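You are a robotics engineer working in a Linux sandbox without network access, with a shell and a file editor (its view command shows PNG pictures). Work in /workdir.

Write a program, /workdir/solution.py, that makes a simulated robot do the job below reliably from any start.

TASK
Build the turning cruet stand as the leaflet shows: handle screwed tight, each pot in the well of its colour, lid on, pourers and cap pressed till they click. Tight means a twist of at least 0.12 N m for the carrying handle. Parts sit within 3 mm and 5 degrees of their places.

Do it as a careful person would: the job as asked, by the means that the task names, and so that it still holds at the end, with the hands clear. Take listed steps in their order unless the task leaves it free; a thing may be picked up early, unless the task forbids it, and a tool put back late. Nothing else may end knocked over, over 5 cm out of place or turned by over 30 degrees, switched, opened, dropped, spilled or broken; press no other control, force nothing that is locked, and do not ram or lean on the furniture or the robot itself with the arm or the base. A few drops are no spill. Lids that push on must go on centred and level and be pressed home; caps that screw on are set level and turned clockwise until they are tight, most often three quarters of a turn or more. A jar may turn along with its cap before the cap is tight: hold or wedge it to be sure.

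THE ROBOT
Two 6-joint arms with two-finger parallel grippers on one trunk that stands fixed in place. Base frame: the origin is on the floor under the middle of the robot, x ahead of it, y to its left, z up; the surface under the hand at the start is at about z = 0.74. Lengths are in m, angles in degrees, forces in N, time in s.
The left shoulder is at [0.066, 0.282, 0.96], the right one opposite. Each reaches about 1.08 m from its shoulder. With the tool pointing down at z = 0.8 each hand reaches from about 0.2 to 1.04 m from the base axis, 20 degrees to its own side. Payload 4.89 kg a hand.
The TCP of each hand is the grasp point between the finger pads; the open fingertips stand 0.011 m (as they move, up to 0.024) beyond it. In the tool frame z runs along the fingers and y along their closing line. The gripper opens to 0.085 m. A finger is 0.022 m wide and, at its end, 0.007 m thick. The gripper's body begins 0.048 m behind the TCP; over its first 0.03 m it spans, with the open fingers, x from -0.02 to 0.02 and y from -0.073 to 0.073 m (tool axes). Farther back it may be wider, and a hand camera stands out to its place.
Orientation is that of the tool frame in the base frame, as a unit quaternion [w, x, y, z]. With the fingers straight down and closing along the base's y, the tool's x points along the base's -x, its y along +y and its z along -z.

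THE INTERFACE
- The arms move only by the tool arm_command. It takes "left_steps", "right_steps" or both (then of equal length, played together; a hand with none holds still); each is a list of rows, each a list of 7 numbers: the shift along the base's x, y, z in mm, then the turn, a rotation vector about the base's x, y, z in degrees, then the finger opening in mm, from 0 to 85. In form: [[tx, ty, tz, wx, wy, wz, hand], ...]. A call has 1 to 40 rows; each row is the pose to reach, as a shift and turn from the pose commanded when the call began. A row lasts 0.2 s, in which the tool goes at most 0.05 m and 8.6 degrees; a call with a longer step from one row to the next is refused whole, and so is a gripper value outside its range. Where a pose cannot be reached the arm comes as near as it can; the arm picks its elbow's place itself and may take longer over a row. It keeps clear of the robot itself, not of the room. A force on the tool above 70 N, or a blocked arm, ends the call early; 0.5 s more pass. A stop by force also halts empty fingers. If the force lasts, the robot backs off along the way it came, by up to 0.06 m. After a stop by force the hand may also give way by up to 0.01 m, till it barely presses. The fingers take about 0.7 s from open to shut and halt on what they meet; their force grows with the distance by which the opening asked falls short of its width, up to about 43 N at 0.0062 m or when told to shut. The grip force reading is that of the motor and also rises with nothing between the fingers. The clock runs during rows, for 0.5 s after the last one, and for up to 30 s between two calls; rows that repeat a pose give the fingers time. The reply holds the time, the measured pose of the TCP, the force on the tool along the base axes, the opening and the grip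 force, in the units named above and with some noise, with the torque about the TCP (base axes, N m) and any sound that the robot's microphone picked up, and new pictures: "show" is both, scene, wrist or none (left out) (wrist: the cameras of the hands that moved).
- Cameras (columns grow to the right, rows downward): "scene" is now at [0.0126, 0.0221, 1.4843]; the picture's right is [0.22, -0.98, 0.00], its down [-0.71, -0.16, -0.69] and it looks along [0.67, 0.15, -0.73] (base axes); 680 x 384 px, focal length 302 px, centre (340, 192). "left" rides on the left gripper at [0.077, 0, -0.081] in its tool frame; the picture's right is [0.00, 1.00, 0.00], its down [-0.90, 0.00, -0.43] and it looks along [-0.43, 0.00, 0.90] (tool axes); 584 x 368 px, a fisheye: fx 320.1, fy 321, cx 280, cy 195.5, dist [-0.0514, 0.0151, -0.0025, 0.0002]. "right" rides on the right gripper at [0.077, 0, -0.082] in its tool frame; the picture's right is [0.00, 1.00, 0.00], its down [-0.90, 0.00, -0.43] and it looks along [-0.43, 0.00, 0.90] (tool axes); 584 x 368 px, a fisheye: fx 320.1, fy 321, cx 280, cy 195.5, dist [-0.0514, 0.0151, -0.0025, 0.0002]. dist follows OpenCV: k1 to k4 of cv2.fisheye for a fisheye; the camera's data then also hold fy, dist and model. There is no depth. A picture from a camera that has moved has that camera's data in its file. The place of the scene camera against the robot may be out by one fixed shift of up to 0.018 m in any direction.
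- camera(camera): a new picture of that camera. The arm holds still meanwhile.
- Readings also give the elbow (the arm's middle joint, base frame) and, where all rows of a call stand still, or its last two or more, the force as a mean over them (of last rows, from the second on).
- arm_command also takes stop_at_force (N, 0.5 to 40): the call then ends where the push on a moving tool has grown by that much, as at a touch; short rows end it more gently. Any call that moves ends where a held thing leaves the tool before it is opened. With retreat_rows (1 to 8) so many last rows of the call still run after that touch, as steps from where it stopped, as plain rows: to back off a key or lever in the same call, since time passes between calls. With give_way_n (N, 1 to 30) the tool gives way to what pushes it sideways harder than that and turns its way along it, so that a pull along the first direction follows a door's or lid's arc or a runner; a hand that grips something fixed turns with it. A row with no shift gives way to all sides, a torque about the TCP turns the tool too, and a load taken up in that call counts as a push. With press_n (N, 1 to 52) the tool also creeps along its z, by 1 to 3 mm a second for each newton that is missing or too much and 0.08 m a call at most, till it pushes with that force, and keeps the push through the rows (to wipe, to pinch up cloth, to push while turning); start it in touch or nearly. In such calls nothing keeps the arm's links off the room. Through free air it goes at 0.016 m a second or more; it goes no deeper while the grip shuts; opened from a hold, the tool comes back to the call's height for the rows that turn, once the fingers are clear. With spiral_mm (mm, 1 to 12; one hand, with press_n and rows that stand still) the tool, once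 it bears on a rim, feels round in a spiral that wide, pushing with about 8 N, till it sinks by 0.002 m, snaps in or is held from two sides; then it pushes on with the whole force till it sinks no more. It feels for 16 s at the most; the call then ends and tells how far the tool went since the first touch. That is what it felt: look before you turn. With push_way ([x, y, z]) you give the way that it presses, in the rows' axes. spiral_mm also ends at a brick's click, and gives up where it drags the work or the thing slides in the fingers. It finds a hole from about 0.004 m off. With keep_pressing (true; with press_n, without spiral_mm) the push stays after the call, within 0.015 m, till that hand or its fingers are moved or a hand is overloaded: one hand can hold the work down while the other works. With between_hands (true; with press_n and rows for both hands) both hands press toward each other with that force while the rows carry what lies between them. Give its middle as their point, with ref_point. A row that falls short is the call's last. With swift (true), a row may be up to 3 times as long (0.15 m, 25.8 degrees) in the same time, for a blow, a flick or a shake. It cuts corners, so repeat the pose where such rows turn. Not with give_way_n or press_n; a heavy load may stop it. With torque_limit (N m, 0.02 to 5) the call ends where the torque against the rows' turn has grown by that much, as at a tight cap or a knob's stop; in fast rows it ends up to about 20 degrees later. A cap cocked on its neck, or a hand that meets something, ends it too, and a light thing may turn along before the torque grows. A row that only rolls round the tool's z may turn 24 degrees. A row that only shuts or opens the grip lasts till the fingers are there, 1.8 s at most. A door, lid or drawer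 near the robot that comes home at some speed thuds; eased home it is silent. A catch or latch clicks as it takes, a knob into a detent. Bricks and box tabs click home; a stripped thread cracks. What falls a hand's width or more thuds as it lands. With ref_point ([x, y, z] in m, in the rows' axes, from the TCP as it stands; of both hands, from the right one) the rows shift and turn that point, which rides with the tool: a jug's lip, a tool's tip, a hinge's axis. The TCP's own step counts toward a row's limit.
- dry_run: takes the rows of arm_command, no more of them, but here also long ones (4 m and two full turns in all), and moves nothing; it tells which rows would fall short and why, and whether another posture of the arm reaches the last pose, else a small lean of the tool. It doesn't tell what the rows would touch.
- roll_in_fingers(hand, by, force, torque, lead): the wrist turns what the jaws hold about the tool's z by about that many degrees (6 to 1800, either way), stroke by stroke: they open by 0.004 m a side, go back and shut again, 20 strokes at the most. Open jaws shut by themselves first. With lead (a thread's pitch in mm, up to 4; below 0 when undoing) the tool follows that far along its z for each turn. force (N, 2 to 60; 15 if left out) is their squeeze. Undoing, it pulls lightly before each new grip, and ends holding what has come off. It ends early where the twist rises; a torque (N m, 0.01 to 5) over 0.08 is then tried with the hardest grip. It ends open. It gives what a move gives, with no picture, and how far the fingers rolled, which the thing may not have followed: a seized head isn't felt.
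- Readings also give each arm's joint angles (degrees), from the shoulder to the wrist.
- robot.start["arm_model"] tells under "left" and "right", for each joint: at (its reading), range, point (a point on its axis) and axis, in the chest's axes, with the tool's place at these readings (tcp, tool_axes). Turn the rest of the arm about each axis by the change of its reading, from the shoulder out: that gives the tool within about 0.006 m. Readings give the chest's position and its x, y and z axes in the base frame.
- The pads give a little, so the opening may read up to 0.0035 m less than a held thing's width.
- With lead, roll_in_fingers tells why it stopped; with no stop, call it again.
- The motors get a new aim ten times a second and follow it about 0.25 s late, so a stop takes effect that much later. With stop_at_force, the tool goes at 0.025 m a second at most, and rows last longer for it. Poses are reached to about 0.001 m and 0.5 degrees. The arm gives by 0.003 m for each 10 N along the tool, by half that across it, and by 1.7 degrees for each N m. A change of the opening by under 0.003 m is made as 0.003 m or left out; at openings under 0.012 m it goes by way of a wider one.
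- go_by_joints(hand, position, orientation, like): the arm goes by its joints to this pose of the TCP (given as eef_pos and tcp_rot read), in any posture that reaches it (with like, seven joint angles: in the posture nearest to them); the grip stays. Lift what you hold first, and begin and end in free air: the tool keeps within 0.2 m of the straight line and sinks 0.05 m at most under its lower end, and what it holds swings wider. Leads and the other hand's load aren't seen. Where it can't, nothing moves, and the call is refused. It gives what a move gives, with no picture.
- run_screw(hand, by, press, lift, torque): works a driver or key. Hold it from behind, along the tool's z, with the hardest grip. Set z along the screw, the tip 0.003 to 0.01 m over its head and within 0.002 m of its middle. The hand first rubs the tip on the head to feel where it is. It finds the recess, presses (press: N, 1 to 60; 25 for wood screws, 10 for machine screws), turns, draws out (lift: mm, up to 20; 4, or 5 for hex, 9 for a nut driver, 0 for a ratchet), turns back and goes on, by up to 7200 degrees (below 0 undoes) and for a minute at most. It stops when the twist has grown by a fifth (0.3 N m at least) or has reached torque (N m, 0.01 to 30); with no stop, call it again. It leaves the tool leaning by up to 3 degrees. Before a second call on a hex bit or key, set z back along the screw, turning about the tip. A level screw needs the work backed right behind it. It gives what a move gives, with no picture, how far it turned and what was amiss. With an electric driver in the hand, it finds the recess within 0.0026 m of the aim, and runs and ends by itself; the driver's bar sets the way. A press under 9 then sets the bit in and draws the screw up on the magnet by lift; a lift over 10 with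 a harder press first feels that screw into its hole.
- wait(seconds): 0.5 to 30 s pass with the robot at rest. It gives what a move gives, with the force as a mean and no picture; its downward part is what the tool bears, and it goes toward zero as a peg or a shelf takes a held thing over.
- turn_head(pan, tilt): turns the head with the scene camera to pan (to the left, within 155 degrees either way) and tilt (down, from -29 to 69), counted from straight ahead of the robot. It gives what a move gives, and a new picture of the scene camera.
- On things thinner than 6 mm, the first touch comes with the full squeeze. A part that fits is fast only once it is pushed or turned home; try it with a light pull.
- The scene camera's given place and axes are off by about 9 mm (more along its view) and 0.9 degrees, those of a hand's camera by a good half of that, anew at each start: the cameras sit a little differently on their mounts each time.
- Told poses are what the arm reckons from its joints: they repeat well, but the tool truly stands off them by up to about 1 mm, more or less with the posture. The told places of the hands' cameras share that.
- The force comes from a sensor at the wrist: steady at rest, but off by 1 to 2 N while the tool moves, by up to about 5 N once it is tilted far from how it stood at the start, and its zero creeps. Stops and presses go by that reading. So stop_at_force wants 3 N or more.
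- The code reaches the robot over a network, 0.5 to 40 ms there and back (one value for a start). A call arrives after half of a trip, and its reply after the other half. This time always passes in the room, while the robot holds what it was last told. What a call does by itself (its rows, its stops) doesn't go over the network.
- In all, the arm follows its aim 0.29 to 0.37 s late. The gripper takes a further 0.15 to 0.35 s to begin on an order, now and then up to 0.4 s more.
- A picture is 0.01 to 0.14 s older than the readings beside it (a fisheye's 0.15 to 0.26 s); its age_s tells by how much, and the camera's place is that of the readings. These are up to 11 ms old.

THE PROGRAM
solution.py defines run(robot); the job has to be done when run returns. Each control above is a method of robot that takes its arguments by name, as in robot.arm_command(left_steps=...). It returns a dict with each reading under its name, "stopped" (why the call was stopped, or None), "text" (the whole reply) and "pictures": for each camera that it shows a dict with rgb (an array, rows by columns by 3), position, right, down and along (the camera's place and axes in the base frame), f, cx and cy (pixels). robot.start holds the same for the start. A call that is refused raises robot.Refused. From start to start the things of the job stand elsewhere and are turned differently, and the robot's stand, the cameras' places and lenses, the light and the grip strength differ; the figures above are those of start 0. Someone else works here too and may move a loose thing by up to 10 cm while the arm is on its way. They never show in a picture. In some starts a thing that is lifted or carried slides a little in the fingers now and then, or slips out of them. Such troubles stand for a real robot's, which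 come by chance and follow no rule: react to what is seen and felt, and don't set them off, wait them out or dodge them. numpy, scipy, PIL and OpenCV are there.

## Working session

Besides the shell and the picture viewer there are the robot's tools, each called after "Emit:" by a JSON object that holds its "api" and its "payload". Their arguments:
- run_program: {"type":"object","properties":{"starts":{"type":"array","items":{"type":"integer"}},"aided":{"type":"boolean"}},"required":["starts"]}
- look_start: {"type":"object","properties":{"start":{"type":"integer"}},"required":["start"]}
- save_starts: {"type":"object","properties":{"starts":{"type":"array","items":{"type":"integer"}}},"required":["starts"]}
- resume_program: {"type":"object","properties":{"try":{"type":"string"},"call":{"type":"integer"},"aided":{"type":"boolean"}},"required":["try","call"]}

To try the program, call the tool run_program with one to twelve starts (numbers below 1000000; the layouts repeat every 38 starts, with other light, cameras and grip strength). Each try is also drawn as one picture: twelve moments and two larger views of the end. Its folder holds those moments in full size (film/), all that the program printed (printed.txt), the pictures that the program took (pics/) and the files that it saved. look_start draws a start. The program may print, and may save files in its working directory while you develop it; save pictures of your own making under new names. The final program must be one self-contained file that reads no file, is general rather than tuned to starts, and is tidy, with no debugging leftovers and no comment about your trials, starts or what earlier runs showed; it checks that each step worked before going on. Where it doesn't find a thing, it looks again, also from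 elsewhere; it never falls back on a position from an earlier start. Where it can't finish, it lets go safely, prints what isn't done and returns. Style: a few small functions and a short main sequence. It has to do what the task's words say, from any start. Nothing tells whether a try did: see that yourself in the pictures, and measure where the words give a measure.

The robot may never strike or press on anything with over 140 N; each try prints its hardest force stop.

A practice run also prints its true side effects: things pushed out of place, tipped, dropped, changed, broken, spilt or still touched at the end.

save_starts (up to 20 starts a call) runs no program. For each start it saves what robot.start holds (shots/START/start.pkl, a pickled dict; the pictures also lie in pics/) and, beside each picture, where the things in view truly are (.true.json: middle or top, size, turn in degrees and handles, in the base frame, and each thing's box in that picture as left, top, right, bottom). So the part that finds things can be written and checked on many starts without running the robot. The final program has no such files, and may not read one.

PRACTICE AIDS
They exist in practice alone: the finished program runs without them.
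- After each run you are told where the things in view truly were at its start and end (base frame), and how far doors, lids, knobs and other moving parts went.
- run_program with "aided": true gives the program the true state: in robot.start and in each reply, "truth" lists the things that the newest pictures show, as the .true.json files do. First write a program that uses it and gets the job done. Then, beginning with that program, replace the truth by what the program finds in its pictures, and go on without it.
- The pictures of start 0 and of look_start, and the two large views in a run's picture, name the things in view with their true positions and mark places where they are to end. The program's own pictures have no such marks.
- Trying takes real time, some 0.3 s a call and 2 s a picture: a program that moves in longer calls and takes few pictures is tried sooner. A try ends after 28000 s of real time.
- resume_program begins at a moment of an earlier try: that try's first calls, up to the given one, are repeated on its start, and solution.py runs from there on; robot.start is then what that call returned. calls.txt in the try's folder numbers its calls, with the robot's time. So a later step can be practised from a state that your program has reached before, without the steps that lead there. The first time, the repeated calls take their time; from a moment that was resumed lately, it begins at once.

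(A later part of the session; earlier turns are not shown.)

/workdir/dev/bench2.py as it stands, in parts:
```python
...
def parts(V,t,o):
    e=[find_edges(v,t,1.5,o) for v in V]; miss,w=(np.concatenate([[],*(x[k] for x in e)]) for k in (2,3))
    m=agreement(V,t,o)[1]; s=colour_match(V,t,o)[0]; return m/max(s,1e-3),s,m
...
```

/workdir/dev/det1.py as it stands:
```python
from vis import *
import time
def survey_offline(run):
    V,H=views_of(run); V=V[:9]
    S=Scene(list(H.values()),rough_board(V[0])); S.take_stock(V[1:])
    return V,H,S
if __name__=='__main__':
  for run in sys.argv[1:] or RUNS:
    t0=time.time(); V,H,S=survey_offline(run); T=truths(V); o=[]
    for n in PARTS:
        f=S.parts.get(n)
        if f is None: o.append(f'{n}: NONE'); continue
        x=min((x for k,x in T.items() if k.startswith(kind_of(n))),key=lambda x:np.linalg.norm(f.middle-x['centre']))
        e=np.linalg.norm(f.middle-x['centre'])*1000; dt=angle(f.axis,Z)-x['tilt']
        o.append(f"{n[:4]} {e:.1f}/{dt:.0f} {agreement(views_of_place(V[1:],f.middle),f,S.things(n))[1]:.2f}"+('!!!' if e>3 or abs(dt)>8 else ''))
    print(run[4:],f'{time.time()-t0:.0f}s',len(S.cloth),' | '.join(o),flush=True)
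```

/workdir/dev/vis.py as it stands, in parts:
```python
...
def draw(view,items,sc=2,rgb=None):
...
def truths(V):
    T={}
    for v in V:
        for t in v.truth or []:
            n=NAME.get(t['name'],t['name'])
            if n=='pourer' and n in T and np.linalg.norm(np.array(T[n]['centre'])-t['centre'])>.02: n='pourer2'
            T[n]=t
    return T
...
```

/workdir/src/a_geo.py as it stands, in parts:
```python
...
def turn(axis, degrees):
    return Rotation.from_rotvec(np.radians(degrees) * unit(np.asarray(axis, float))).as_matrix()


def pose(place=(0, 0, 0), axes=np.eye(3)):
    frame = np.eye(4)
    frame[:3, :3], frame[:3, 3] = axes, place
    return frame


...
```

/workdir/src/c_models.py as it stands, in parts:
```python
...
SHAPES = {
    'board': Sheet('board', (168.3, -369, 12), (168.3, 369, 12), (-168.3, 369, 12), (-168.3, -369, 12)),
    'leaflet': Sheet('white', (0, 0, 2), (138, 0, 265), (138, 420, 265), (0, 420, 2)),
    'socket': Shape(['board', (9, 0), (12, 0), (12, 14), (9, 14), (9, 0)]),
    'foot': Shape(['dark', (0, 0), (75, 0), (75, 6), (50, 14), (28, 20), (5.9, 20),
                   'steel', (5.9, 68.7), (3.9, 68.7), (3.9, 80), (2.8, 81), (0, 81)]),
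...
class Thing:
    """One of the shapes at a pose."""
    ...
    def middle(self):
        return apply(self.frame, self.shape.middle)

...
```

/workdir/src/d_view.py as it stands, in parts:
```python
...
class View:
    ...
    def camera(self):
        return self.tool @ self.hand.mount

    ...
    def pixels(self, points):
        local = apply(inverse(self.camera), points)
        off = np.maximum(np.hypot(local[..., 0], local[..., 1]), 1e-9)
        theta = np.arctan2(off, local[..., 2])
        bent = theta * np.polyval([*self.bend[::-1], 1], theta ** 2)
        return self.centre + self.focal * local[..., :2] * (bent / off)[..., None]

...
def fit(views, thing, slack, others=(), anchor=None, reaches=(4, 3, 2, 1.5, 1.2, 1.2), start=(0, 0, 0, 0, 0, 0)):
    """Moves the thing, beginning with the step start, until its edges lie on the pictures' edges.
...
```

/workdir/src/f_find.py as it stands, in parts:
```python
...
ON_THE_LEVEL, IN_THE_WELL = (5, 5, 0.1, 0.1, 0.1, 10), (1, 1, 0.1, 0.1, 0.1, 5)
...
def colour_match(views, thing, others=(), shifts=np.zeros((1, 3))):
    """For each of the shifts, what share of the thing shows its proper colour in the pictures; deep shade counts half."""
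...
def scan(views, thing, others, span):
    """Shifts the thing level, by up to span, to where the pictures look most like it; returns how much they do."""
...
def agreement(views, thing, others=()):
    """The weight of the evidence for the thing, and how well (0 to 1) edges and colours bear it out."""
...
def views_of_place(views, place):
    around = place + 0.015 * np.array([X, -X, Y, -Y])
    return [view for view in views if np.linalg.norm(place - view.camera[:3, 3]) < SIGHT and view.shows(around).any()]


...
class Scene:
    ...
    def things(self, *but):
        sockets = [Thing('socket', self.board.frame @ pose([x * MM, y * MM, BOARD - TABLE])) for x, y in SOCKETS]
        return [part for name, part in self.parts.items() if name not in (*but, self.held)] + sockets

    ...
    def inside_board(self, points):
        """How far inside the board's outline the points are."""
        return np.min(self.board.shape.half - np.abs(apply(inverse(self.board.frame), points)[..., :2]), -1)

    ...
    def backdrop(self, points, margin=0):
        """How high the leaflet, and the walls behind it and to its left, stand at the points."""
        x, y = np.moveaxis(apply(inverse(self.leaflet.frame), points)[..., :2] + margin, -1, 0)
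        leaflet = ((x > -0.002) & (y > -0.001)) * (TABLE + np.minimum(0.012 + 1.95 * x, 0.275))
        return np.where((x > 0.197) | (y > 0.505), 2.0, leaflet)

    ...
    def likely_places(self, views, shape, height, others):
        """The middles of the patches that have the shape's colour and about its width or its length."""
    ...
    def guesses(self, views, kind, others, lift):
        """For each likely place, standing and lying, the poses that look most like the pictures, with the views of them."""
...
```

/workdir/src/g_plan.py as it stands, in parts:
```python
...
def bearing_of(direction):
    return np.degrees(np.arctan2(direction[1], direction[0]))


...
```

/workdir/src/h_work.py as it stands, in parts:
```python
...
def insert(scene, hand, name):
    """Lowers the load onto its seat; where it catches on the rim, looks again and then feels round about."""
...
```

Emit:
{"api": "run_program", "payload": {"starts": [166,170,172,173,174,175,176,177,178], "aided": true}}

```text
start 166: the program ran to its end; ended at 707 s after 280 calls; force stops 0; side effects: none; picture: runs/020_start166/film.png
truly, at the start (base frame, m): iron foot middle [0.674, 0.157, 0.793], turned 8.0 degrees; bearing ring middle [0.537, 0.207, 0.757], turned 16.0 degrees; bamboo turntable middle [0.65, 0.466, 0.772], turned 140.0 degrees; soy sauce cruet middle [0.576, -0.161, 0.791], turned -38.0 degrees; vinegar cruet middle [0.644, 0.021, 0.791], turned -92.0 degrees; chilli pot middle [0.781, -0.16, 0.773], turned 147.0 degrees; chilli pot lid middle [0.67, -0.108, 0.767], turned -6.0 degrees; toothpick holder middle [0.727, -0.02, 0.781], turned -29.0 degrees; carrying handle middle [0.486, 0.316, 0.765], turned 78.0 degrees; steel pourer middle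 [0.917, -0.018, 0.753], turned -26.0 degrees; steel pourer middle [0.761, -0.219, 0.764], turned 2.0 degrees; toothpick cap middle [0.495, -0.02, 0.761], turned 70.0 degrees; yellow t-shirt middle [0.616, -0.362, 0.752], its own corners (two of the hem, then the upper outer ends) [[0.491, -0.291, 0.742], [0.504, -0.288, 0.752], [0.592, -0.372, 0.756], [0.597, -0.388, 0.745]], the middle of its top edge [0.518, -0.433, 0.749], 25% lying open; blue board middle [0.631, 0.154, 0.753], turned -91.0 degrees; cruet stand leaflet middle [0.919, 0.438, 0.873], turned -90.0 degrees
truly, at the end (base frame, m): iron foot middle [0.674, 0.157, 0.793], turned 8.0 degrees; bamboo turntable middle [0.673, 0.157, 0.802], turned 103.0 degrees; soy sauce cruet middle [0.72, 0.128, 0.828], turned 154.0 degrees; vinegar cruet middle [0.702, 0.204, 0.828], turned 161.0 degrees; chilli pot middle [0.626, 0.186, 0.81], turned 159.0 degrees; chilli pot lid middle [0.626, 0.185, 0.839], turned -11.0 degrees; toothpick holder middle [0.644, 0.11, 0.818], turned 49.0 degrees; carrying handle middle [0.674, 0.157, 0.864], turned 40.0 degrees; steel pourer middle [0.72, 0.128, 0.876], turned -168.0 degrees; steel pourer middle [0.702, 0.204, 0.876], turned 116.0 degrees; toothpick cap middle [0.644, 0.11, 0.849], turned 156.0 degrees; yellow t-shirt middle [0.616, -0.362, 0.752], its own corners (two of the hem, then the upper outer ends) [[0.491, -0.291, 0.742], [0.504, -0.288, 0.752], [0.592, -0.372, 0.756], [0.597, -0.388, 0.745]], the middle of its top edge [0.518, -0.433, 0.749], 25% lying open
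The cruet stand is built.
calls 280 cpu 76

start 170: the program ran to its end; ended at 793 s after 311 calls; force stops 0; side effects: none; picture: runs/020_start170/film.png
truly, at the start (base frame, m): iron foot middle [0.725, 0.188, 0.793], turned -90.0 degrees; bearing ring middle [0.59, 0.248, 0.757], turned -90.0 degrees; bamboo turntable middle [0.707, 0.5, 0.772], turned -144.0 degrees; soy sauce cruet middle [0.81, 0.068, 0.791], turned 82.0 degrees; vinegar cruet middle [0.926, -0.024, 0.762], turned -89.0 degrees; chilli pot middle [0.722, -0.138, 0.773], turned 178.0 degrees; chilli pot lid middle [0.664, 0.033, 0.767], turned -115.0 degrees; toothpick holder middle [0.633, -0.087, 0.781], turned -86.0 degrees; carrying handle middle [0.576, 0.339, 0.765], turned -82.0 degrees; steel pourer middle [0.51, 0.291, 0.752], turned 90.0 degrees; steel pourer middle [0.584, 0.166, 0.764], turned -41.0 degrees; toothpick cap middle [0.536, -0.004, 0.761], turned 93.0 degrees; blue board middle [0.695, 0.188, 0.753], turned -90.0 degrees; yellow t-shirt middle [0.666, -0.312, 0.752], its own corners (two of the hem, then the upper outer ends) [[0.541, -0.241, 0.742], [0.554, -0.238, 0.752], [0.642, -0.322, 0.756], [0.647, -0.338, 0.745]], the middle of its top edge [0.568, -0.383, 0.749], 25% lying open
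truly, at the end (base frame, m): iron foot middle [0.725, 0.188, 0.793], turned -90.0 degrees; bamboo turntable middle [0.725, 0.188, 0.802], turned -175.0 degrees; soy sauce cruet middle [0.76, 0.23, 0.828], turned -36.0 degrees; vinegar cruet middle [0.682, 0.223, 0.828], turned -175.0 degrees; chilli pot middle [0.689, 0.145, 0.81], turned -109.0 degrees; chilli pot lid middle [0.689, 0.145, 0.839], turned -51.0 degrees; toothpick holder middle [0.767, 0.151, 0.818], turned 82.0 degrees; carrying handle middle [0.725, 0.188, 0.864], turned 135.0 degrees; steel pourer middle [0.76, 0.23, 0.876], turned 45.0 degrees; steel pourer middle [0.682, 0.223, 0.876], turned -99.0 degrees; toothpick cap middle [0.767, 0.151, 0.849], turned -97.0 degrees
The cruet stand is built.
calls 311 cpu 116

start 172: the program ran to its end; ended at 953 s after 414 calls; force stops 0; side effects: none; picture: runs/020_start172/film.png
truly, at the start (base frame, m): iron foot middle [0.729, 0.063, 0.793], turned -102.0 degrees; bearing ring middle [0.59, 0.148, 0.757], turned -90.0 degrees; bamboo turntable middle [0.74, 0.307, 0.772], turned -180.0 degrees; soy sauce cruet middle [0.608, -0.098, 0.791], turned -35.0 degrees; vinegar cruet middle [0.93, -0.055, 0.762], turned -89.0 degrees; chilli pot middle [0.782, -0.072, 0.773], turned 10.0 degrees; chilli pot lid middle [0.627, -0.218, 0.767], turned 97.0 degrees; toothpick holder middle [0.483, -0.103, 0.756], turned -84.0 degrees; carrying handle middle [0.553, 0.27, 0.765], turned -176.0 degrees; steel pourer middle [0.844, -0.151, 0.764], turned 57.0 degrees; steel pourer middle [0.688, -0.241, 0.764], turned -19.0 degrees; toothpick cap middle [0.582, 0.068, 0.761], turned 81.0 degrees; yellow t-shirt middle [0.666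, -0.412, 0.752], its own corners (two of the hem, then the upper outer ends) [[0.541, -0.341, 0.742], [0.554, -0.338, 0.752], [0.642, -0.422, 0.756], [0.647, -0.438, 0.745]], the middle of its top edge [0.568, -0.483, 0.749], 25% lying open; blue board middle [0.695, 0.088, 0.753], turned -90.0 degrees
truly, at the end (base frame, m): iron foot middle [0.729, 0.063, 0.793], turned -102.0 degrees; bamboo turntable middle [0.729, 0.062, 0.802], turned 156.0 degrees; soy sauce cruet middle [0.781, 0.082, 0.828], turned -140.0 degrees; vinegar cruet middle [0.708, 0.114, 0.828], turned 133.0 degrees; chilli pot middle [0.677, 0.042, 0.81], turned 64.0 degrees; chilli pot lid middle [0.676, 0.042, 0.839], turned 152.0 degrees; toothpick holder middle [0.749, 0.01, 0.818], turned -179.0 degrees; carrying handle middle [0.729, 0.063, 0.864], turned 135.0 degrees; steel pourer middle [0.708, 0.114, 0.876], turned -159.0 degrees; steel pourer middle [0.781, 0.082, 0.876], turned -21.0 degrees; toothpick cap middle [0.749, 0.01, 0.849], turned 157.0 degrees; yellow t-shirt middle [0.666, -0.412, 0.752], its own corners (two of the hem, then the upper outer ends) [[0.541, -0.341, 0.742], [0.554, -0.338, 0.752], [0.642, -0.422, 0.756], [0.647, -0.438, 0.745]], the middle of its top edge [0.568, -0.483, 0.749], 25% lying open
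While at the soy: the soy does not go onto its seat.
While at the pourer 2: a part has slipped.
The cruet stand is built.
calls 414 cpu 106

start 173: the program ran to its end; ended at 895 s after 353 calls; force stops 0; side effects: none; picture: runs/020_start173/film.png
truly, at the start (base frame, m): iron foot middle [0.792, 0.18, 0.793], turned 59.0 degrees; bearing ring middle [0.623, 0.159, 0.757], turned 31.0 degrees; bamboo turntable middle [0.775, 0.456, 0.772], turned 92.0 degrees; soy sauce cruet middle [0.514, -0.002, 0.762], turned 91.0 degrees; vinegar cruet middle [0.861, -0.038, 0.791], turned 76.0 degrees; chilli pot middle [0.83, -0.121, 0.773], turned -45.0 degrees; chilli pot lid middle [0.647, 0.008, 0.767], turned 1.0 degrees; toothpick holder middle [0.972, -0.191, 0.756], turned 86.0 degrees; carrying handle middle [0.627, 0.341, 0.765], turned -79.0 degrees; steel pourer middle [0.677, -0.12, 0.764], turned -21.0 degrees; steel pourer middle [0.848, 0.032, 0.764], turned 3.0 degrees; toothpick cap middle [0.732, 0.033, 0.761], turned 137.0 degrees; yellow t-shirt middle [0.716, -0.362, 0.752], its own corners (two of the hem, then the upper outer ends) [[0.591, -0.291, 0.742], [0.604, -0.288, 0.752], [0.692, -0.372, 0.756], [0.697, -0.388, 0.745]], the middle of its top edge [0.618, -0.433, 0.749], 25% lying open; blue board middle [0.745, 0.138, 0.753], turned -90.0 degrees
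truly, at the end (base frame, m): iron foot middle [0.792, 0.18, 0.793], turned 59.0 degrees; bamboo turntable middle [0.793, 0.181, 0.802], turned 61.0 degrees; soy sauce cruet middle [0.808, 0.126, 0.828], turned 138.0 degrees; vinegar cruet middle [0.846, 0.195, 0.828], turned -61.0 degrees; chilli pot middle [0.778, 0.233, 0.81], turned -77.0 degrees; chilli pot lid middle [0.777, 0.234, 0.839], turned -53.0 degrees; toothpick holder middle [0.74, 0.166, 0.818], turned 59.0 degrees; carrying handle middle [0.792, 0.18, 0.864], turned 132.0 degrees; steel pourer middle [0.846, 0.195, 0.876], turned 15.0 degrees; steel pourer middle [0.808, 0.126, 0.876], turned -31.0 degrees; toothpick cap middle [0.74, 0.166, 0.849], turned 179.0 degrees
The cruet stand is built.
calls 353 cpu 101

start 174: the program ran to its end; ended at 806 s after 336 calls; force stops 0; side effects: none; picture: runs/020_start174/film.png
truly, at the start (base frame, m): iron foot middle [0.819, 0.259, 0.793], turned 89.0 degrees; bearing ring middle [0.831, -0.012, 0.757], turned 18.0 degrees; bamboo turntable middle [0.831, 0.504, 0.772], turned -46.0 degrees; soy sauce cruet middle [0.866, -0.09, 0.791], turned -158.0 degrees; vinegar cruet middle [0.943, 0.17, 0.791], turned 27.0 degrees; chilli pot middle [0.949, 0.245, 0.773], turned 125.0 degrees; chilli pot lid middle [0.949, -0.122, 0.767], turned -130.0 degrees; toothpick holder middle [0.676, 0.095, 0.781], turned -32.0 degrees; carrying handle middle [0.679, 0.48, 0.765], turned 16.0 degrees; steel pourer middle [0.765, -0.088, 0.764], turned 43.0 degrees; steel pourer middle [0.763, 0.037, 0.764], turned 21.0 degrees; toothpick cap middle [0.701, 0.212, 0.761], turned -49.0 degrees; blue board middle [0.793, 0.228, 0.753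], turned -90.0 degrees; yellow t-shirt middle [0.766, -0.262, 0.752], its own corners (two of the hem, then the upper outer ends) [[0.641, -0.191, 0.742], [0.654, -0.188, 0.752], [0.742, -0.272, 0.756], [0.747, -0.288, 0.745]], the middle of its top edge [0.668, -0.333, 0.749], 25% lying open
truly, at the end (base frame, m): iron foot middle [0.82, 0.259, 0.793], turned 89.0 degrees; bamboo turntable middle [0.819, 0.258, 0.802], turned -68.0 degrees; soy sauce cruet middle [0.768, 0.28, 0.828], turned -136.0 degrees; vinegar cruet middle [0.798, 0.208, 0.828], turned 121.0 degrees; chilli pot middle [0.871, 0.238, 0.81], turned -8.0 degrees; chilli pot lid middle [0.871, 0.237, 0.839], turned 46.0 degrees; toothpick holder middle [0.842, 0.309, 0.818], turned -124.0 degrees; carrying handle middle [0.82, 0.259, 0.864], turned 40.0 degrees; steel pourer middle [0.798, 0.208, 0.876], turned -63.0 degrees; steel pourer middle [0.768, 0.28, 0.876], turned -158.0 degrees; toothpick cap middle [0.842, 0.309, 0.849], turned -130.0 degrees
The cruet stand is built.
calls 336 cpu 83

start 175: the program ran to its end; ended at 723 s after 294 calls; force stops 0; side effects: none; picture: runs/020_start175/film.png
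truly, at the start (base frame, m): iron foot middle [0.773, 0.219, 0.793], turned -90.0 degrees; bearing ring middle [0.649, 0.227, 0.757], turned 25.0 degrees; bamboo turntable middle [0.814, 0.561, 0.772], turned 5.0 degrees; soy sauce cruet middle [0.838, 0.092, 0.791], turned 127.0 degrees; vinegar cruet middle [0.752, 0.009, 0.791], turned -168.0 degrees; chilli pot middle [0.862, -0.147, 0.773], turned -14.0 degrees; chilli pot lid middle [0.699, -0.128, 0.767], turned 59.0 degrees; toothpick holder middle [0.638, 0.114, 0.781], turned -52.0 degrees; carrying handle middle [0.673, 0.452, 0.765], turned -96.0 degrees; steel pourer middle [0.883, 0.171, 0.764], turned -60.0 degrees; steel pourer middle [0.906, 0.001, 0.764], turned -114.0 degrees; toothpick cap middle [0.735, -0.055, 0.761], turned 77.0 degrees; blue board middle [0.743, 0.219, 0.753], turned -90.0 degrees; yellow t-shirt middle [0.716, -0.262, 0.752], its own corners (two of the hem, then the upper outer ends) [[0.591, -0.191, 0.742], [0.604, -0.188, 0.752], [0.692, -0.272, 0.756], [0.697, -0.288, 0.745]], the middle of its top edge [0.618, -0.333, 0.749], 25% lying open
truly, at the end (base frame, m): iron foot middle [0.773, 0.219, 0.793], turned -90.0 degrees; bamboo turntable middle [0.774, 0.219, 0.802], turned -23.0 degrees; soy sauce cruet middle [0.722, 0.198, 0.828], turned 171.0 degrees; vinegar cruet middle [0.794, 0.167, 0.828], turned -46.0 degrees; chilli pot middle [0.825, 0.238, 0.81], turned -125.0 degrees; chilli pot lid middle [0.826, 0.238, 0.839], turned -69.0 degrees; toothpick holder middle [0.753, 0.27, 0.819], turned -103.0 degrees; carrying handle middle [0.773, 0.219, 0.864], turned 159.0 degrees; steel pourer middle [0.722, 0.198, 0.876], turned -149.0 degrees; steel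 pourer middle [0.794, 0.167, 0.876], turned -10.0 degrees; toothpick cap middle [0.753, 0.27, 0.849], turned 27.0 degrees
The cruet stand is built.
calls 294 cpu 102

start 176: the program ran to its end; ended at 681 s after 279 calls; force stops 0; side effects: none; picture: runs/020_start176/film.png
truly, at the start (base frame, m): iron foot middle [0.675, 0.138, 0.793], turned -90.0 degrees; bearing ring middle [0.551, 0.121, 0.757], turned -119.0 degrees; bamboo turntable middle [0.629, 0.426, 0.772], turned 80.0 degrees; soy sauce cruet middle [0.693, 0.017, 0.791], turned 35.0 degrees; vinegar cruet middle [0.72, -0.157, 0.791], turned -85.0 degrees; chilli pot middle [0.558, -0.175, 0.773], turned -46.0 degrees; chilli pot lid middle [0.673, -0.219, 0.767], turned -87.0 degrees; toothpick holder middle [0.794, 0.16, 0.781], turned 121.0 degrees; carrying handle middle [0.488, 0.267, 0.765], turned 106.0 degrees; steel pourer middle [0.662, -0.142, 0.764], turned -30.0 degrees; steel pourer middle [0.807, 0.101, 0.764], turned -48.0 degrees; toothpick cap middle [0.589, -0.052, 0.761], turned -157.0 degrees; yellow t-shirt middle [0.616, -0.361, 0.752], its own corners (two of the hem, then the upper outer ends) [[0.491, -0.29, 0.742], [0.504, -0.287, 0.752], [0.592, -0.372, 0.756], [0.597, -0.388, 0.745]], the middle of its top edge [0.518, -0.433, 0.749], 25% lying open; blue board middle [0.645, 0.138, 0.753], turned -90.0 degrees
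truly, at the end (base frame, m): iron foot middle [0.675, 0.138, 0.793], turned -90.0 degrees; bamboo turntable middle [0.675, 0.138, 0.802], turned 50.0 degrees; soy sauce cruet middle [0.68, 0.083, 0.828], turned 148.0 degrees; vinegar cruet middle [0.731, 0.143, 0.828], turned 135.0 degrees; chilli pot middle [0.671, 0.194, 0.81], turned -93.0 degrees; chilli pot lid middle [0.671, 0.195, 0.839], turned -138.0 degrees; toothpick holder middle [0.62, 0.135, 0.818], turned 133.0 degrees; carrying handle middle [0.675, 0.138, 0.864], turned -172.0 degrees; steel pourer middle [0.731, 0.143, 0.876], turned 67.0 degrees; steel pourer middle [0.68, 0.083, 0.876], turned -57.0 degrees; toothpick cap middle [0.62, 0.135, 0.849], turned -51.0 degrees; yellow t-shirt middle [0.616, -0.361, 0.752], its own corners (two of the hem, then the upper outer ends) [[0.491, -0.29, 0.742], [0.504, -0.287, 0.752], [0.592, -0.372, 0.756], [0.597, -0.388, 0.745]], the middle of its top edge [0.518, -0.433, 0.749], 25% lying open
The cruet stand is built.
calls 279 cpu 76

start 177: the program ran to its end; ended at 981 s after 388 calls; force stops 0; side effects: none; picture: runs/020_start177/film.png
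truly, at the start (base frame, m): iron foot middle [0.725, 0.138, 0.793], turned -90.0 degrees; bearing ring middle [0.667, -0.068, 0.757], turned 102.0 degrees; bamboo turntable middle [0.71, 0.482, 0.772], turned 90.0 degrees; soy sauce cruet middle [0.775, -0.012, 0.791], turned -120.0 degrees; vinegar cruet middle [0.925, -0.092, 0.762], turned 92.0 degrees; chilli pot middle [0.642, -0.186, 0.773], turned -143.0 degrees; chilli pot lid middle [0.743, -0.198, 0.767], turned 143.0 degrees; toothpick holder middle [0.853, 0.164, 0.781], turned -37.0 degrees; carrying handle middle [0.569, 0.3, 0.765], turned 101.0 degrees; steel pourer middle [0.847, 0.082, 0.764], turned -75.0 degrees; steel pourer middle [0.803, -0.117, 0.764], turned -13.0 degrees; toothpick cap middle [0.511, -0.015, 0.756], turned -66.0 degrees; blue board middle [0.695, 0.138, 0.753], turned -90.0 degrees; yellow t-shirt middle [0.666, -0.362, 0.752], its own corners (two of the hem, then the upper outer ends) [[0.541, -0.291, 0.742], [0.554, -0.288, 0.752], [0.642, -0.372, 0.756], [0.647, -0.388, 0.745]], the middle of its top edge [0.568, -0.433, 0.749], 25% lying open; cruet stand leaflet middle [0.969, 0.438, 0.873], turned -90.0 degrees
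truly, at the end (base frame, m): iron foot middle [0.725, 0.138, 0.793], turned -90.0 degrees; bamboo turntable middle [0.725, 0.138, 0.802], turned 62.0 degrees; soy sauce cruet middle [0.742, 0.085, 0.828], turned 6.0 degrees; vinegar cruet middle [0.779, 0.156, 0.828], turned -8.0 degrees; chilli pot middle [0.71, 0.191, 0.81], turned 179.0 degrees; chilli pot lid middle [0.71, 0.191, 0.839], turned 84.0 degrees; toothpick holder middle [0.673, 0.122, 0.818], turned -10.0 degrees; carrying handle middle [0.725, 0.138, 0.864], turned 161.0 degrees; steel pourer middle [0.742, 0.085, 0.876], turned -77.0 degrees; steel pourer middle [0.779, 0.156, 0.876], turned 69.0 degrees; toothpick cap middle [0.673, 0.122, 0.849], turned 130.0 degrees; yellow t-shirt middle [0.666, -0.362, 0.752], its own corners (two of the hem, then the upper outer ends) [[0.541, -0.291, 0.742], [0.554, -0.288, 0.752], [0.642, -0.372, 0.756], [0.647, -0.388, 0.745]], the middle of its top edge [0.568, -0.433, 0.749], 25% lying open
While at the ring: the fingers did not shut on the ring as they should.
While at the pourer 2: the pourer 2 is no longer where it was.
The cruet stand is built.
calls 388 cpu 113

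start 178: the program ran to its end; ended at 846 s after 337 calls; force stops 0; side effects: none; picture: runs/020_start178/film.png
truly, at the start (base frame, m): iron foot middle [0.728, 0.248, 0.793], turned -1.0 degrees; bearing ring middle [0.852, 0.264, 0.757], turned 170.0 degrees; bamboo turntable middle [0.76, 0.529, 0.772], turned 85.0 degrees; soy sauce cruet middle [0.848, 0.18, 0.791], turned 71.0 degrees; vinegar cruet middle [0.751, -0.139, 0.791], turned -7.0 degrees; chilli pot middle [0.854, 0.095, 0.773], turned 96.0 degrees; chilli pot lid middle [0.685, 0.07, 0.767], turned -174.0 degrees; toothpick holder middle [0.544, 0.086, 0.781], turned -146.0 degrees; carrying handle middle [0.634, 0.359, 0.765], turned 38.0 degrees; steel pourer middle [0.738, 0.035, 0.764], turned -53.0 degrees; steel pourer middle [0.607, 0.126, 0.764], turned 4.0 degrees; toothpick cap middle [0.788, -0.04, 0.761], turned -96.0 degrees; blue board middle [0.688, 0.227, 0.753], turned -90.0 degrees; yellow t-shirt middle [0.666, -0.262, 0.752], its own corners (two of the hem, then the upper outer ends) [[0.541, -0.191, 0.742], [0.554, -0.188, 0.752], [0.642, -0.272, 0.756], [0.647, -0.288, 0.745]], the middle of its top edge [0.568, -0.333, 0.749], 25% lying open; cruet stand leaflet middle [0.969, 0.538, 0.873], turned -90.0 degrees
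truly, at the end (base frame, m): iron foot middle [0.728, 0.248, 0.793], turned -1.0 degrees; bamboo turntable middle [0.728, 0.249, 0.802], turned 64.0 degrees; soy sauce cruet middle [0.746, 0.195, 0.828], turned -153.0 degrees; vinegar cruet middle [0.781, 0.266, 0.828], turned -144.0 degrees; chilli pot middle [0.71, 0.301, 0.81], turned 34.0 degrees; chilli pot lid middle [0.71, 0.301, 0.839], turned 128.0 degrees; toothpick holder middle [0.676, 0.231, 0.818], turned -114.0 degrees; carrying handle middle [0.728, 0.248, 0.864], turned -151.0 degrees; steel pourer middle [0.746, 0.195, 0.876], turned 2.0 degrees; steel pourer middle [0.781, 0.266, 0.876], turned -93.0 degrees; toothpick cap middle [0.676, 0.231, 0.849], turned -52.0 degrees
The cruet stand is built.
calls 337 cpu 115
```

```bash
cd /workdir; timeout 100 python dev/digest.py 020_start{166,170,172,173,174,175,176,177,178} | cut -c1-150
```

```text
== 020_start166
  [230 t609] grasp pourer 2 left slant 0 lean 0 open 41.0 w 25.0 tilt None
    load 239 23 0.58 moved [-0.3, 0.1, 2.3] 0.5  err[-1.4, -0.8, -1.8]/1
== 020_start170
  [178 t525] grasp pourer right slant 0 lean 90 open 41.0 w 25.0 tilt 90
    track pourer 181 0.75 [591.4, 159.9, 764.5] d 9.3  err[0.4, -0.1, -0.5]/0
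  [198 t568] grasp pourer right slant 40 lean 50 open 41.0 w 25.0 tilt 0
    track pourer 211 0.79 [576.6, -110.2, 770.0] d 0.0  err[2.6, 1.8, 0.0]/0
== 020_start172
  [52 t138] grasp handle left slant 44 lean 40 open 46.0 w 30.0 tilt 0
    track handle 55 0.74 [550.9, 278.4, 764.2] d 10.9  err[-1.1, 1.4, 0.2]/1
  [72 t170] grasp handle left slant 0 lean 0 open 46.0 w 30.0 tilt None
    feel 85 left 6.8 err [-0.5, -0.8, 0.0] F [-2.8, 0.7, -0.1]
  [183 t496] grasp soy left slant 0 lean 0 open 60.0 w 44.0 tilt None
    load 192 -4 0.18 moved [0.0, 0.0, 0.0] 0.0  err[-1.0, -0.8, 20.5]/0
    load 196 1 0.22 moved [-0.0, -0.0, 0.0] 0.0  err[-1.2, -1.1, 20.1]/0
    feel 197 left 27.2 err [0.5, 0.3, 0.0] F [1.0, 0.6, 1.2]
    feel 200 left 26.7 err [-0.9, -0.3, 0.0] F [1.4, 0.5, 0.6]
    feel 203 left 26.9 err [1.4, 0.0, 0.0] F [0.5, 0.7, 1.8]
    load 206 -1 0.20 moved [0.0, 0.0, 0.0] 0.0  err[-0.6, -0.2, 20.0]/-1
    feel 207 left 26.6 err [-0.2, -0.4, 0.0] F [0.1, 0.3, 0.9]
    feel 210 left 26.7 err [1.1, 2.6, 0.0] F [0.4, 0.5, 1.1]
    feel 213 left 26.8 err [1.0, -0.3, 0.0] F [-0.3, -0.1, 0.8]
    load 216 -2 0.19 moved [0.0, -0.0, 0.0] 0.0  err[0.0, -0.3, 20.5]/-2
    feel 217 left 26.6 err [-0.6, 2.8, 0.0] F [-0.2, -0.2, 1.3]
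    feel 220 left 26.6 err [-2.1, 0.3, 0.0] F [0.6, 0.1, 1.7]
    feel 223 left 26.9 err [4.8, -0.2, 0.0] F [0.1, -0.1, 1.9]
    load 226 -1 0.20 moved [0.0, -0.0, 0.0] 0.0  err[-1.5, -0.8, 21.1]/-0
    feel 227 left 26.9 err [-1.1, -1.2, 0.0] F [0.4, 0.2, 1.2]
    feel 230 left 26.8 err [2.4, 3.7, 0.0] F [0.5, 0.3, 1.5]
    feel 233 left 26.9 err [1.6, -2.2, 0.0] F [0.8, 0.7, 1.1]
    load 236 -3 0.19 moved [-0.0, 0.0, 0.0] 0.0  err[-0.9, -0.6, 20.6]/-2
    feel 237 left 27.0 err [-2.0, 3.7, 0.0] F [0.6, 0.2, 1.8]
  !! TROUBLE the soy does not go onto its seat
    load 245 -9 0.11 moved [0.0, 0.0, -0.0] 0.0  err[-0.0, -0.9, 21.0]/-2
    feel 246 left 31.1 err [1.3, 0.2, 0.0] F [1.1, 0.1, 0.8]
  [333 t769] grasp pourer 2 right slant 0 lean 0 open 41.0 w 25.0 tilt None
  !! TROUBLE a part has slipped
== 020_start173
  [52 t142] grasp handle left slant 34 lean 50 open 46.0 w 30.0 tilt 0
    track handle 65 0.82 [622.2, 377.0, 794.0] d 0.2  err[-2.8, -0.0, -0.0]/0
  [195 t556] grasp soy right slant 40 lean 50 open 60.0 w 44.0 tilt 0
    load 205 23 0.53 moved [-0.9, -0.0, 2.5] 4.5  err[-0.8, -0.2, 0.4]/3
  [212 t599] grasp soy left slant 0 lean 0 open 60.0 w 44.0 tilt None
    load 221 45 0.54 moved [0.6, 0.0, 2.4] 0.3  err[-0.2, -0.6, -0.2]/0
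  [262 t700] grasp pourer 2 left slant 0 lean 90 open 41.0 w 25.0 tilt 90
    track pourer 2 266 0.60 [856.7, 32.2, 764.5] d 9.1  err[-0.3, -0.8, -0.5]/-0
== 020_start174
  [82 t194] grasp handle left slant 44 lean 40 open 46.0 w 30.0 tilt 0
    track handle 85 0.89 [676.8, 492.6, 764.5] d 12.0  err[-1.2, 7.6, -0.5]/0
    load 91 3 0.38 moved [0.0, -0.9, -0.0] 2.1  err[-2.6, 4.7, -0.0]/-9
    track handle 95 1.02 [678.7, 478.8, 794.0] d 7.6  err[-0.3, 0.8, 0.0]/0
  [174 t476] grasp soy right slant 0 lean 0 open 60.0 w 44.0 tilt 0
    track soy 177 0.00 [877.0, -94.0, 791.0] d 10.3  err[-33.0, -59.0, -0.0]/0
  [246 t620] grasp pourer 2 left slant 40 lean 50 open 41.0 w 25.0 tilt 0
    track pourer 2 250 0.65 [763.2, 46.7, 764.5] d 10.3  err[0.2, 0.7, -0.5]/-0
  [302 t734] grasp lid left slant 0 lean 0 open 32.0 w 16.0 tilt None
    load 311 26 0.56 moved [0.2, 0.2, 4.3] 0.4  err[-0.6, 1.0, 0.1]/0
== 020_start175
  [175 t482] grasp pourer left slant 20 lean 110 open 41.0 w 25.0 tilt 90
    track pourer 178 0.74 [904.4, -8.7, 764.0] d 9.5  err[-0.6, 0.3, -1.0]/0
== 020_start176
  [67 t157] grasp pourer 2 left slant 40 lean 50 open 41.0 w 25.0 tilt 0
    track pourer 2 80 0.61 [520.2, 59.5, 770.0] d 0.2  err[-3.8, 2.5, -0.0]/0
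  [102 t228] grasp handle left slant 43 lean 40 open 46.0 w 30.0 tilt 0
    track handle 105 0.70 [477.8, 265.2, 764.3] d 5.1  err[-3.2, 0.2, 0.3]/-1
    track handle 115 0.77 [620.6, 357.3, 794.0] d 0.0  err[-2.4, 0.3, -0.0]/0
== 020_start177
   stock [('pourer 2', '130', '165.1, 27.8, -11.2', '40')] missing []
  [22 t84] grasp ring left slant 0 lean 0 open 68.0 w 52.0 tilt None
  !! TROUBLE the fingers did not shut on the ring as they should
   stock [('pourer 2', '130', '154.2, 30.2, -12.2', '40')] missing []
  [95 t248] grasp handle left slant 28 lean 60 open 46.0 w 30.0 tilt 0
    load 104 23 0.62 moved [-0.4, 0.3, 1.7] 4.3  err[0.4, 0.4, -0.3]/0
  [172 t512] grasp vinegar right slant 50 lean 40 open 60.0 w 44.0 tilt 0
    load 181 19 0.38 moved [-0.1, 0.1, 3.9] 0.4  err[0.7, 0.5, -0.2]/-1
  [188 t544] grasp vinegar left slant 0 lean 0 open 60.0 w 44.0 tilt None
    load 197 0 0.22 moved [0.0, 0.1, -0.0] 0.0  err[-0.6, -0.4, 20.3]/-1
    load 201 11 0.31 moved [1.3, -0.0, 9.3] 0.4  err[0.1, -0.1, 10.9]/-1
    feel 202 left 17.0 err [-0.2, 0.4, 0.0] F [-0.4, 0.2, 0.2]
    feel 204 left 17.0 err [0.1, -0.2, 0.0] F [0.4, 0.0, 0.1]
    feel 206 left 17.4 err [0.1, -0.2, 0.0] F [-0.2, 0.2, 0.5]
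    load 208 59 0.62 moved [-0.0, 0.2, 10.4] 0.3  err[0.1, -0.7, 0.2]/0
    feel 209 left 7.0 err [0.6, 0.1, 0.0] F [0.3, -0.6, 0.2]
  [264 t697] grasp pourer 2 right slant 15 lean 140 open 41.0 w 25.0 tilt 90
    track pourer 2 267 0.00 [964.5, -91.7, 752.8] d 3.3  err[117.5, -170.7, -11.2]/40
  !! TROUBLE the pourer 2 is no longer where it was
== 020_start178
  [67 t170] grasp handle left slant 37 lean 50 open 46.0 w 30.0 tilt 0
    track handle 80 0.65 [623.7, 525.0, 794.0] d 0.3  err[-3.3, -1.0, -0.0]/0
  [143 t430] grasp soy left slant 0 lean 0 open 60.0 w 44.0 tilt None
    load 152 43 0.51 moved [0.6, -0.1, 2.3] 0.2  err[0.1, 0.7, -0.0]/0
  [158 t460] grasp pourer left slant 40 lean 50 open 41.0 w 25.0 tilt 0
    track pourer 162 0.54 [615.7, 127.0, 764.5] d 9.6  err[-0.3, 1.0, -0.5]/0
  [179 t504] grasp pourer left slant 0 lean 0 open 41.0 w 25.0 tilt None
    track pourer 182 0.00 [546.4, -52.4, 770.0] d 1.6  err[-45.6, 67.6, -0.0]/0
    search pourer 182 0.53 ([598.7, -128.0, 763.2], 115, ' err[6.7, -8.0, -6.8]/115')
  [185 t524] grasp pourer right slant 5 lean 110 open 41.0 w 25.0 tilt 90
    track pourer 188 0.52 [594.1, -124.0, 763.1] d 6.2  err[2.1, -4.0, -6.9]/115
  [190 t534] grasp pourer right slant 5 lean 110 open 41.0 w 25.0 tilt 90
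    track pourer 193 0.53 [595.8, -124.9, 763.2] d 2.0  err[3.8, -4.9, -6.8]/115
    load 199 2 0.25 moved [-0.7, 0.0, -3.2] 1.1  err[6.6, 3.9, -0.1]/66
    track pourer 203 0.30 [566.7, -98.2, 764.5] d 11.3  err[11.7, 4.8, 1.5]/-29
```

```bash
cd /workdir/dev; sed -n 2,8p ../runs/020_start177/trace.txt | cut -c1-160; cat > /tmp/t.py <<'E'
import sys; sys.path.insert(0,'/workdir/dev')
from det1 import *
V,H,S=survey_offline('020_start177'); T=truths(V); V=V[1:]
print({k:(x['centre'],x['tilt']) for k,x in T.items() if k.startswith('pourer')})
for n in('pourer','pourer 2'):
    p=S.parts[n]; print(n,p.middle,p.tilt,agreement(views_of_place(V,p.middle),p,S.things(n)),S.backdrop(p.middle[None]),S.inside_board(p.middle))
print('leaflet',S.leaflet.frame[:3,3])
o=S.things('pourer 2'); sh=SHAPES['pourer']
for h in (sh.heart[2],.0125): print(h,np.array(S.likely_places(V,sh,h,o)))
ims=[]
for v in V:
    for P in (S.parts['pourer 2'].middle,np.array([.847,.082,.764])):
        u,w=v.pixels(P[None])[0].astype(int)
        if 0<=u<584 and 0<=w<368 and np.linalg.norm(P-v.camera[:3,3])<.48:
            im=cv2.copyMakeBorder(v.rgb[:,:,::-1],50,50,50,50,0)[w:w+100,u:u+100]; ims.append(cv2.resize(cv2.rotate(im,cv2.ROTATE_180),None,fx=2,fy=2))
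while len(ims)%6: ims.append(0*ims[0])
cv2.imwrite('/tmp/m.png',np.vstack([np.hstack(ims[i:i+6]) for i in range(0,len(ims),6)]))
E
timeout 400 python /tmp/t.py
```

```text
[22 t84] grasp ring left slant 0 lean 0 open 68.0 w 52.0 tilt None
  track ring 25 1.09 [667.2, -67.7, 757.0] d 0.5  err[0.2, 0.3, 0.0]/0
  feel 26 left 0 err [-0.5, 0.3, -0.2] F [-0.1, -0.3, 0.4]
  shut gap 0.0 err [0.0, -0.2, 1.0] F [-0.1, 0.5, 2.6]
!! TROUBLE the fingers did not shut on the ring as they should
  search ring 32 0.74 ([679.8, -137.1, 757.0], 0, ' err[0.8, -0.1, 0.0]/0')
stock turntable:[709.9, 481.9, 771.8]/0 err[-0.1, -0.1, -0.2]/0 foot:[725.3, 138.0, 792.5]/0 err[0.3, 0.0, -0.5]/0 soy:[775.5, -11.8, 791.0]/0 err[0.5, 0.2, -0.
{'pourer': ([0.847, 0.082, 0.764], 90), 'pourer2': ([0.803, -0.117, 0.764], 90)}
pourer [ 0.803 -0.117  0.764] 90.00032454211247 (np.float64(32.02843121066057), np.float64(0.4681348989862943)) [0.] 0.060461709781640116
pourer 2 [ 0.968 -0.089  0.753] 129.7910194964821 (np.float64(4.688711397893582), np.float64(0.4100602181877928)) [0.] -0.10452982348374518
leaflet [0.874 0.222 0.74 ]
0.014200712589073634 [[ 0.863  0.082  0.766]
 [ 0.983 -0.09   0.754]
 [ 1.023  0.206  0.754]
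 [ 0.987  0.206  0.754]
 [ 1.011  0.202  0.754]]
0.0125 [[ 0.863  0.082  0.764]
 [ 0.983 -0.086  0.752]
 [ 0.955 -0.11   0.752]
 [ 0.955  0.206  0.752]
 [ 1.019  0.198  0.752]]
```

View /tmp/m.png

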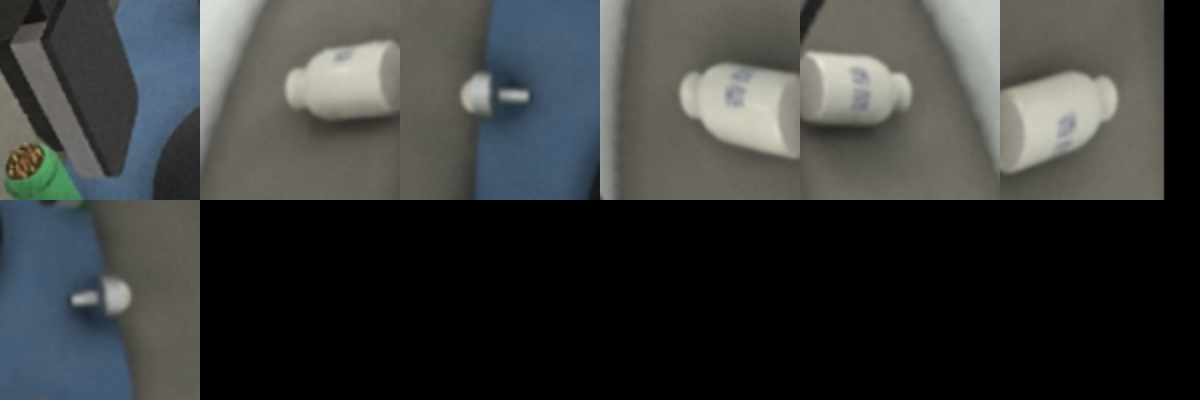

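```bash
cd /workdir/dev; cat > /tmp/t.py <<'E'
import sys; sys.path.insert(0,'/workdir/dev')
from det1 import *
V,H,S=survey_offline('020_start177'); T=truths(V); V=V[1:]
o=S.things('pourer 2'); P=np.array([.847,.082,.764])
for near,g in S.guesses(V,'pourer',o,0):
    if np.linalg.norm(g.middle-P)<.04:
        for first in ((4,),(9,6,5)):
            t=fit(near,Thing(g.kind,g.frame),(8,8,3,10,10,15),o,reaches=(*first,3,3,2,1.5,1.2))
            print(len(near),g.middle,round(g.tilt),round(bearing_of(g.axis)),'->',t.middle,round(t.tilt),round(bearing_of(t.axis)),np.round(agreement(near,t,o),2))
near=views_of_place(V,P); ims=[]
for b in range(150,211,15):
    t=Thing('pourer',pose(P,turn(Z,b)@turn(Y,90))@pose(-SHAPES['pourer'].middle)); m=scan(near,t,o,.004); fit(near,t,ON_THE_LEVEL,o); print(b,round(m,2),t.middle,round(bearing_of(t.axis)),np.round(agreement(near,t,o),2),colour_match(near,t,o))
    if b==180:
      for v in near:
        u,w=v.pixels(P[None])[0].astype(int); im=cv2.rotate(draw(v,[t],4),cv2.ROTATE_180); im=cv2.copyMakeBorder(im,160,160,160,160,0)[4*w:4*w+320,4*u:4*u+320]; ims.append(im)
cv2.imwrite('/tmp/m.png',np.hstack(ims))
E
timeout 400 python /tmp/t.py; sed -n 1,75p ../src/d_view.py
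```

```text
2 [0.859 0.08  0.77 ] 25 180 -> [0.859 0.079 0.77 ] 32 172 [-21.41   0.14]
2 [0.859 0.08  0.77 ] 25 180 -> [0.861 0.082 0.771] 23 -164 [-28.91   0.13]
2 [0.854 0.08  0.77 ] 25 -90 -> [0.852 0.081 0.77 ] 26 -81 [-16.28   0.18]
2 [0.854 0.08  0.77 ] 25 -90 -> [0.861 0.082 0.77 ] 30 -103 [-27.51   0.14]
2 [0.849 0.082 0.764] 90 -170 -> [0.849 0.083 0.763] 82 -171 [0.81 0.3 ]
2 [0.849 0.082 0.764] 90 -170 -> [0.853 0.084 0.767] 104 -170 [-15.96   0.25]
2 [0.86  0.081 0.767] 54 -150 -> [0.862 0.082 0.768] 59 -156 [-20.73   0.15]
2 [0.86  0.081 0.767] 54 -150 -> [0.859 0.081 0.767] 56 -145 [-26.59   0.17]
2 [0.862 0.081 0.767] 54 -170 -> [0.862 0.079 0.769] 56 -176 [-19.33   0.15]
2 [0.862 0.081 0.767] 54 -170 -> [0.858 0.083 0.77 ] 51 -156 [-25.34   0.17]
2 [0.858 0.084 0.767] 54 -130 -> [0.857 0.084 0.767] 61 -122 [-20.56   0.17]
2 [0.858 0.084 0.767] 54 -130 -> [0.859 0.08  0.766] 61 -135 [-20.93   0.2 ]
2 [0.868 0.082 0.763] 119 10 -> [0.869 0.081 0.763] 117 5 [-17.32   0.18]
2 [0.868 0.082 0.763] 119 10 -> [0.866 0.085 0.762] 121 22 [-22.13   0.19]
2 [0.866 0.086 0.763] 119 30 -> [0.869 0.087 0.762] 113 32 [-17.99   0.19]
2 [0.866 0.086 0.763] 119 30 -> [0.866 0.087 0.763] 118 37 [-18.87   0.2 ]
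2 [0.864 0.088 0.763] 119 50 -> [0.865 0.091 0.762] 114 54 [-14.86   0.21]
2 [0.864 0.088 0.763] 119 50 -> [0.861 0.089 0.763] 121 67 [-14.37   0.24]
150 0.07 [0.851 0.087 0.764] 149 [-24.72   0.13] [0.753]
165 0.13 [0.848 0.083 0.764] 171 [-15.82   0.18] [0.745]
180 0.24 [0.847 0.082 0.764] -176 [10.03  0.34] [0.77]
195 0.25 [0.847 0.082 0.764] -170 [-0.83  0.29] [0.788]
210 0.15 [0.848 0.081 0.764] -153 [-15.5    0.18] [0.731]

# ---------------------------------------------------------------- pictures and the fit of shapes to them

GAMMA = 2.2
BOARD_LIGHT = np.float32([0.4, 0.8, 1.35])
# Logarithms of red over green, blue over green and brightness, in a picture whose board has BOARD_LIGHT: means, spreads.
COLOURS = {
    'board': ((-0.65, 0.5, -0.25), (0.1, 0.08, 0.4)), 'table': ((-0.05, -0.15, -0.05), (0.06, 0.05, 0.35)),
    'bamboo': ((0.45, -0.85, 0), (0.15, 0.2, 0.7)), 'brown': ((0.55, -0.3, -1.3), (0.2, 0.18, 0.7)),
    'red': ((1.8, -0.15, -1.3), (0.5, 0.3, 0.9)), 'green': ((-1.35, -0.8, 0), (0.25, 0.25, 0.8)),
    'dark': ((-0.14, 0.1, -2.3), (0.1, 0.1, 0.5)), 'steel': ((-0.15, 0, 0.4), (0.16, 0.16, 1)),
    'white': ((-0.08, -0.12, 0.9), (0.08, 0.08, 0.4)), 'cloth': ((0.38, -1.85, 0.7), (0.12, 0.25, 0.5)),
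}


def fingertip(gap):
    """How far the fingertips stand beyond the TCP at this opening."""
    return np.sqrt(0.0572 ** 2 - (gap / 2 - 0.0055) ** 2) - 0.033


def finger_boxes(gap):
    """Boxes in the tool frame round the fingers and their links, as (low corner, high corner)."""
    tip, half = fingertip(gap), gap / 2
    boxes = [([-0.0125, half - 0.001, -0.03], [0.0125, half + 0.009, tip + 0.001]),
             ([-0.009, half, -0.03], [0.009, half + 0.017, tip - 0.002]),
             ([-0.02, half - 0.004, -0.08], [0.02, 0.075, tip - 0.036])]
    return np.array(boxes + [([a[0], -b[1], a[2]], [b[0], -a[1], b[2]]) for a, b in boxes])


def board_light(light, last):
    """The board's colour in a picture or, if that hardly shows it, the one last seen."""
    blueness = np.log((light[..., 2] + 0.004) / (light[..., 0] + 0.004))
    bluest = np.median(light[blueness > np.percentile(blueness, 97) - 0.4], axis=0) + 1e-4
    return bluest if bluest[2] / bluest[0] > 0.6 * last[2] / last[0] else last


class View:
    """One picture of a hand's camera, with the hand's pose and opening at that time."""

    def __init__(self, picture, hand):
        self.hand, self.tool, self.gap = hand, hand.tool, hand.gap
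        self.focal, self.centre = np.array([picture['f'], picture['fy']]), np.array([picture['cx'], picture['cy']])
        self.bend = np.array(picture['dist'])
        self.rgb = np.asarray(picture['rgb'])
        self.size = np.array(self.rgb.shape[1::-1])
        self.light = (self.rgb.astype(np.float32) / 255) ** GAMMA
        self.board_light = hand.board_light = board_light(self.light[::2, ::2], hand.board_light)

    @property
    def camera(self):
        return self.tool @ self.hand.mount

    @cached_property
    def colours(self):
        """For each colour, how likely each pixel is to show it."""
        red, green, blue = cv2.split(np.log(cv2.GaussianBlur(self.light, (0, 0), 0.7) * (BOARD_LIGHT / self.board_light) + 0.03))
        look = np.dstack([red - green, blue - green, green])
        odds = {name: (1 + np.sum(((look - np.float32(mean)) / np.float32(spread)) ** 2, -1) / 6) ** -4.5 / np.prod(spread)
                for name, (mean, spread) in COLOURS.items()}
        rough = cv2.GaussianBlur(np.abs(green - cv2.GaussianBlur(green, (0, 0), 3)), (0, 0), 1.5)
        odds['table'] /= 1 + (rough / 0.05) ** 6
        total = sum(odds.values()) + 0.2
        shares = {name: (value / total).astype(np.float32) for name, value in odds.items()}
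        return dict(shares, steel=shares['steel'] + shares['white'], white=shares['white'] + 0.6 * shares['steel'])

    @cached_property
    def grain(self):
        """For each pixel, how sharply the picture changes near it and across which line, as a doubled angle."""
        level = np.log(cv2.GaussianBlur(self.light, (0, 0), 0.8) + 0.03)
        slope = (cv2.Sobel(level, -1, 1, 0) + 1j * cv2.Sobel(level, -1, 0, 1)) / 8
        doubled = np.sum(slope ** 2, -1) / (np.sum(np.abs(slope) ** 2, -1) + 0.07 ** 2)
        return cv2.GaussianBlur(np.float32(np.dstack([doubled.real, doubled.imag])), (0, 0), 1.2)

    def shares(self, colours, pixels):
        """How likely the pixels are to show the colours, which are given one for each row."""
```

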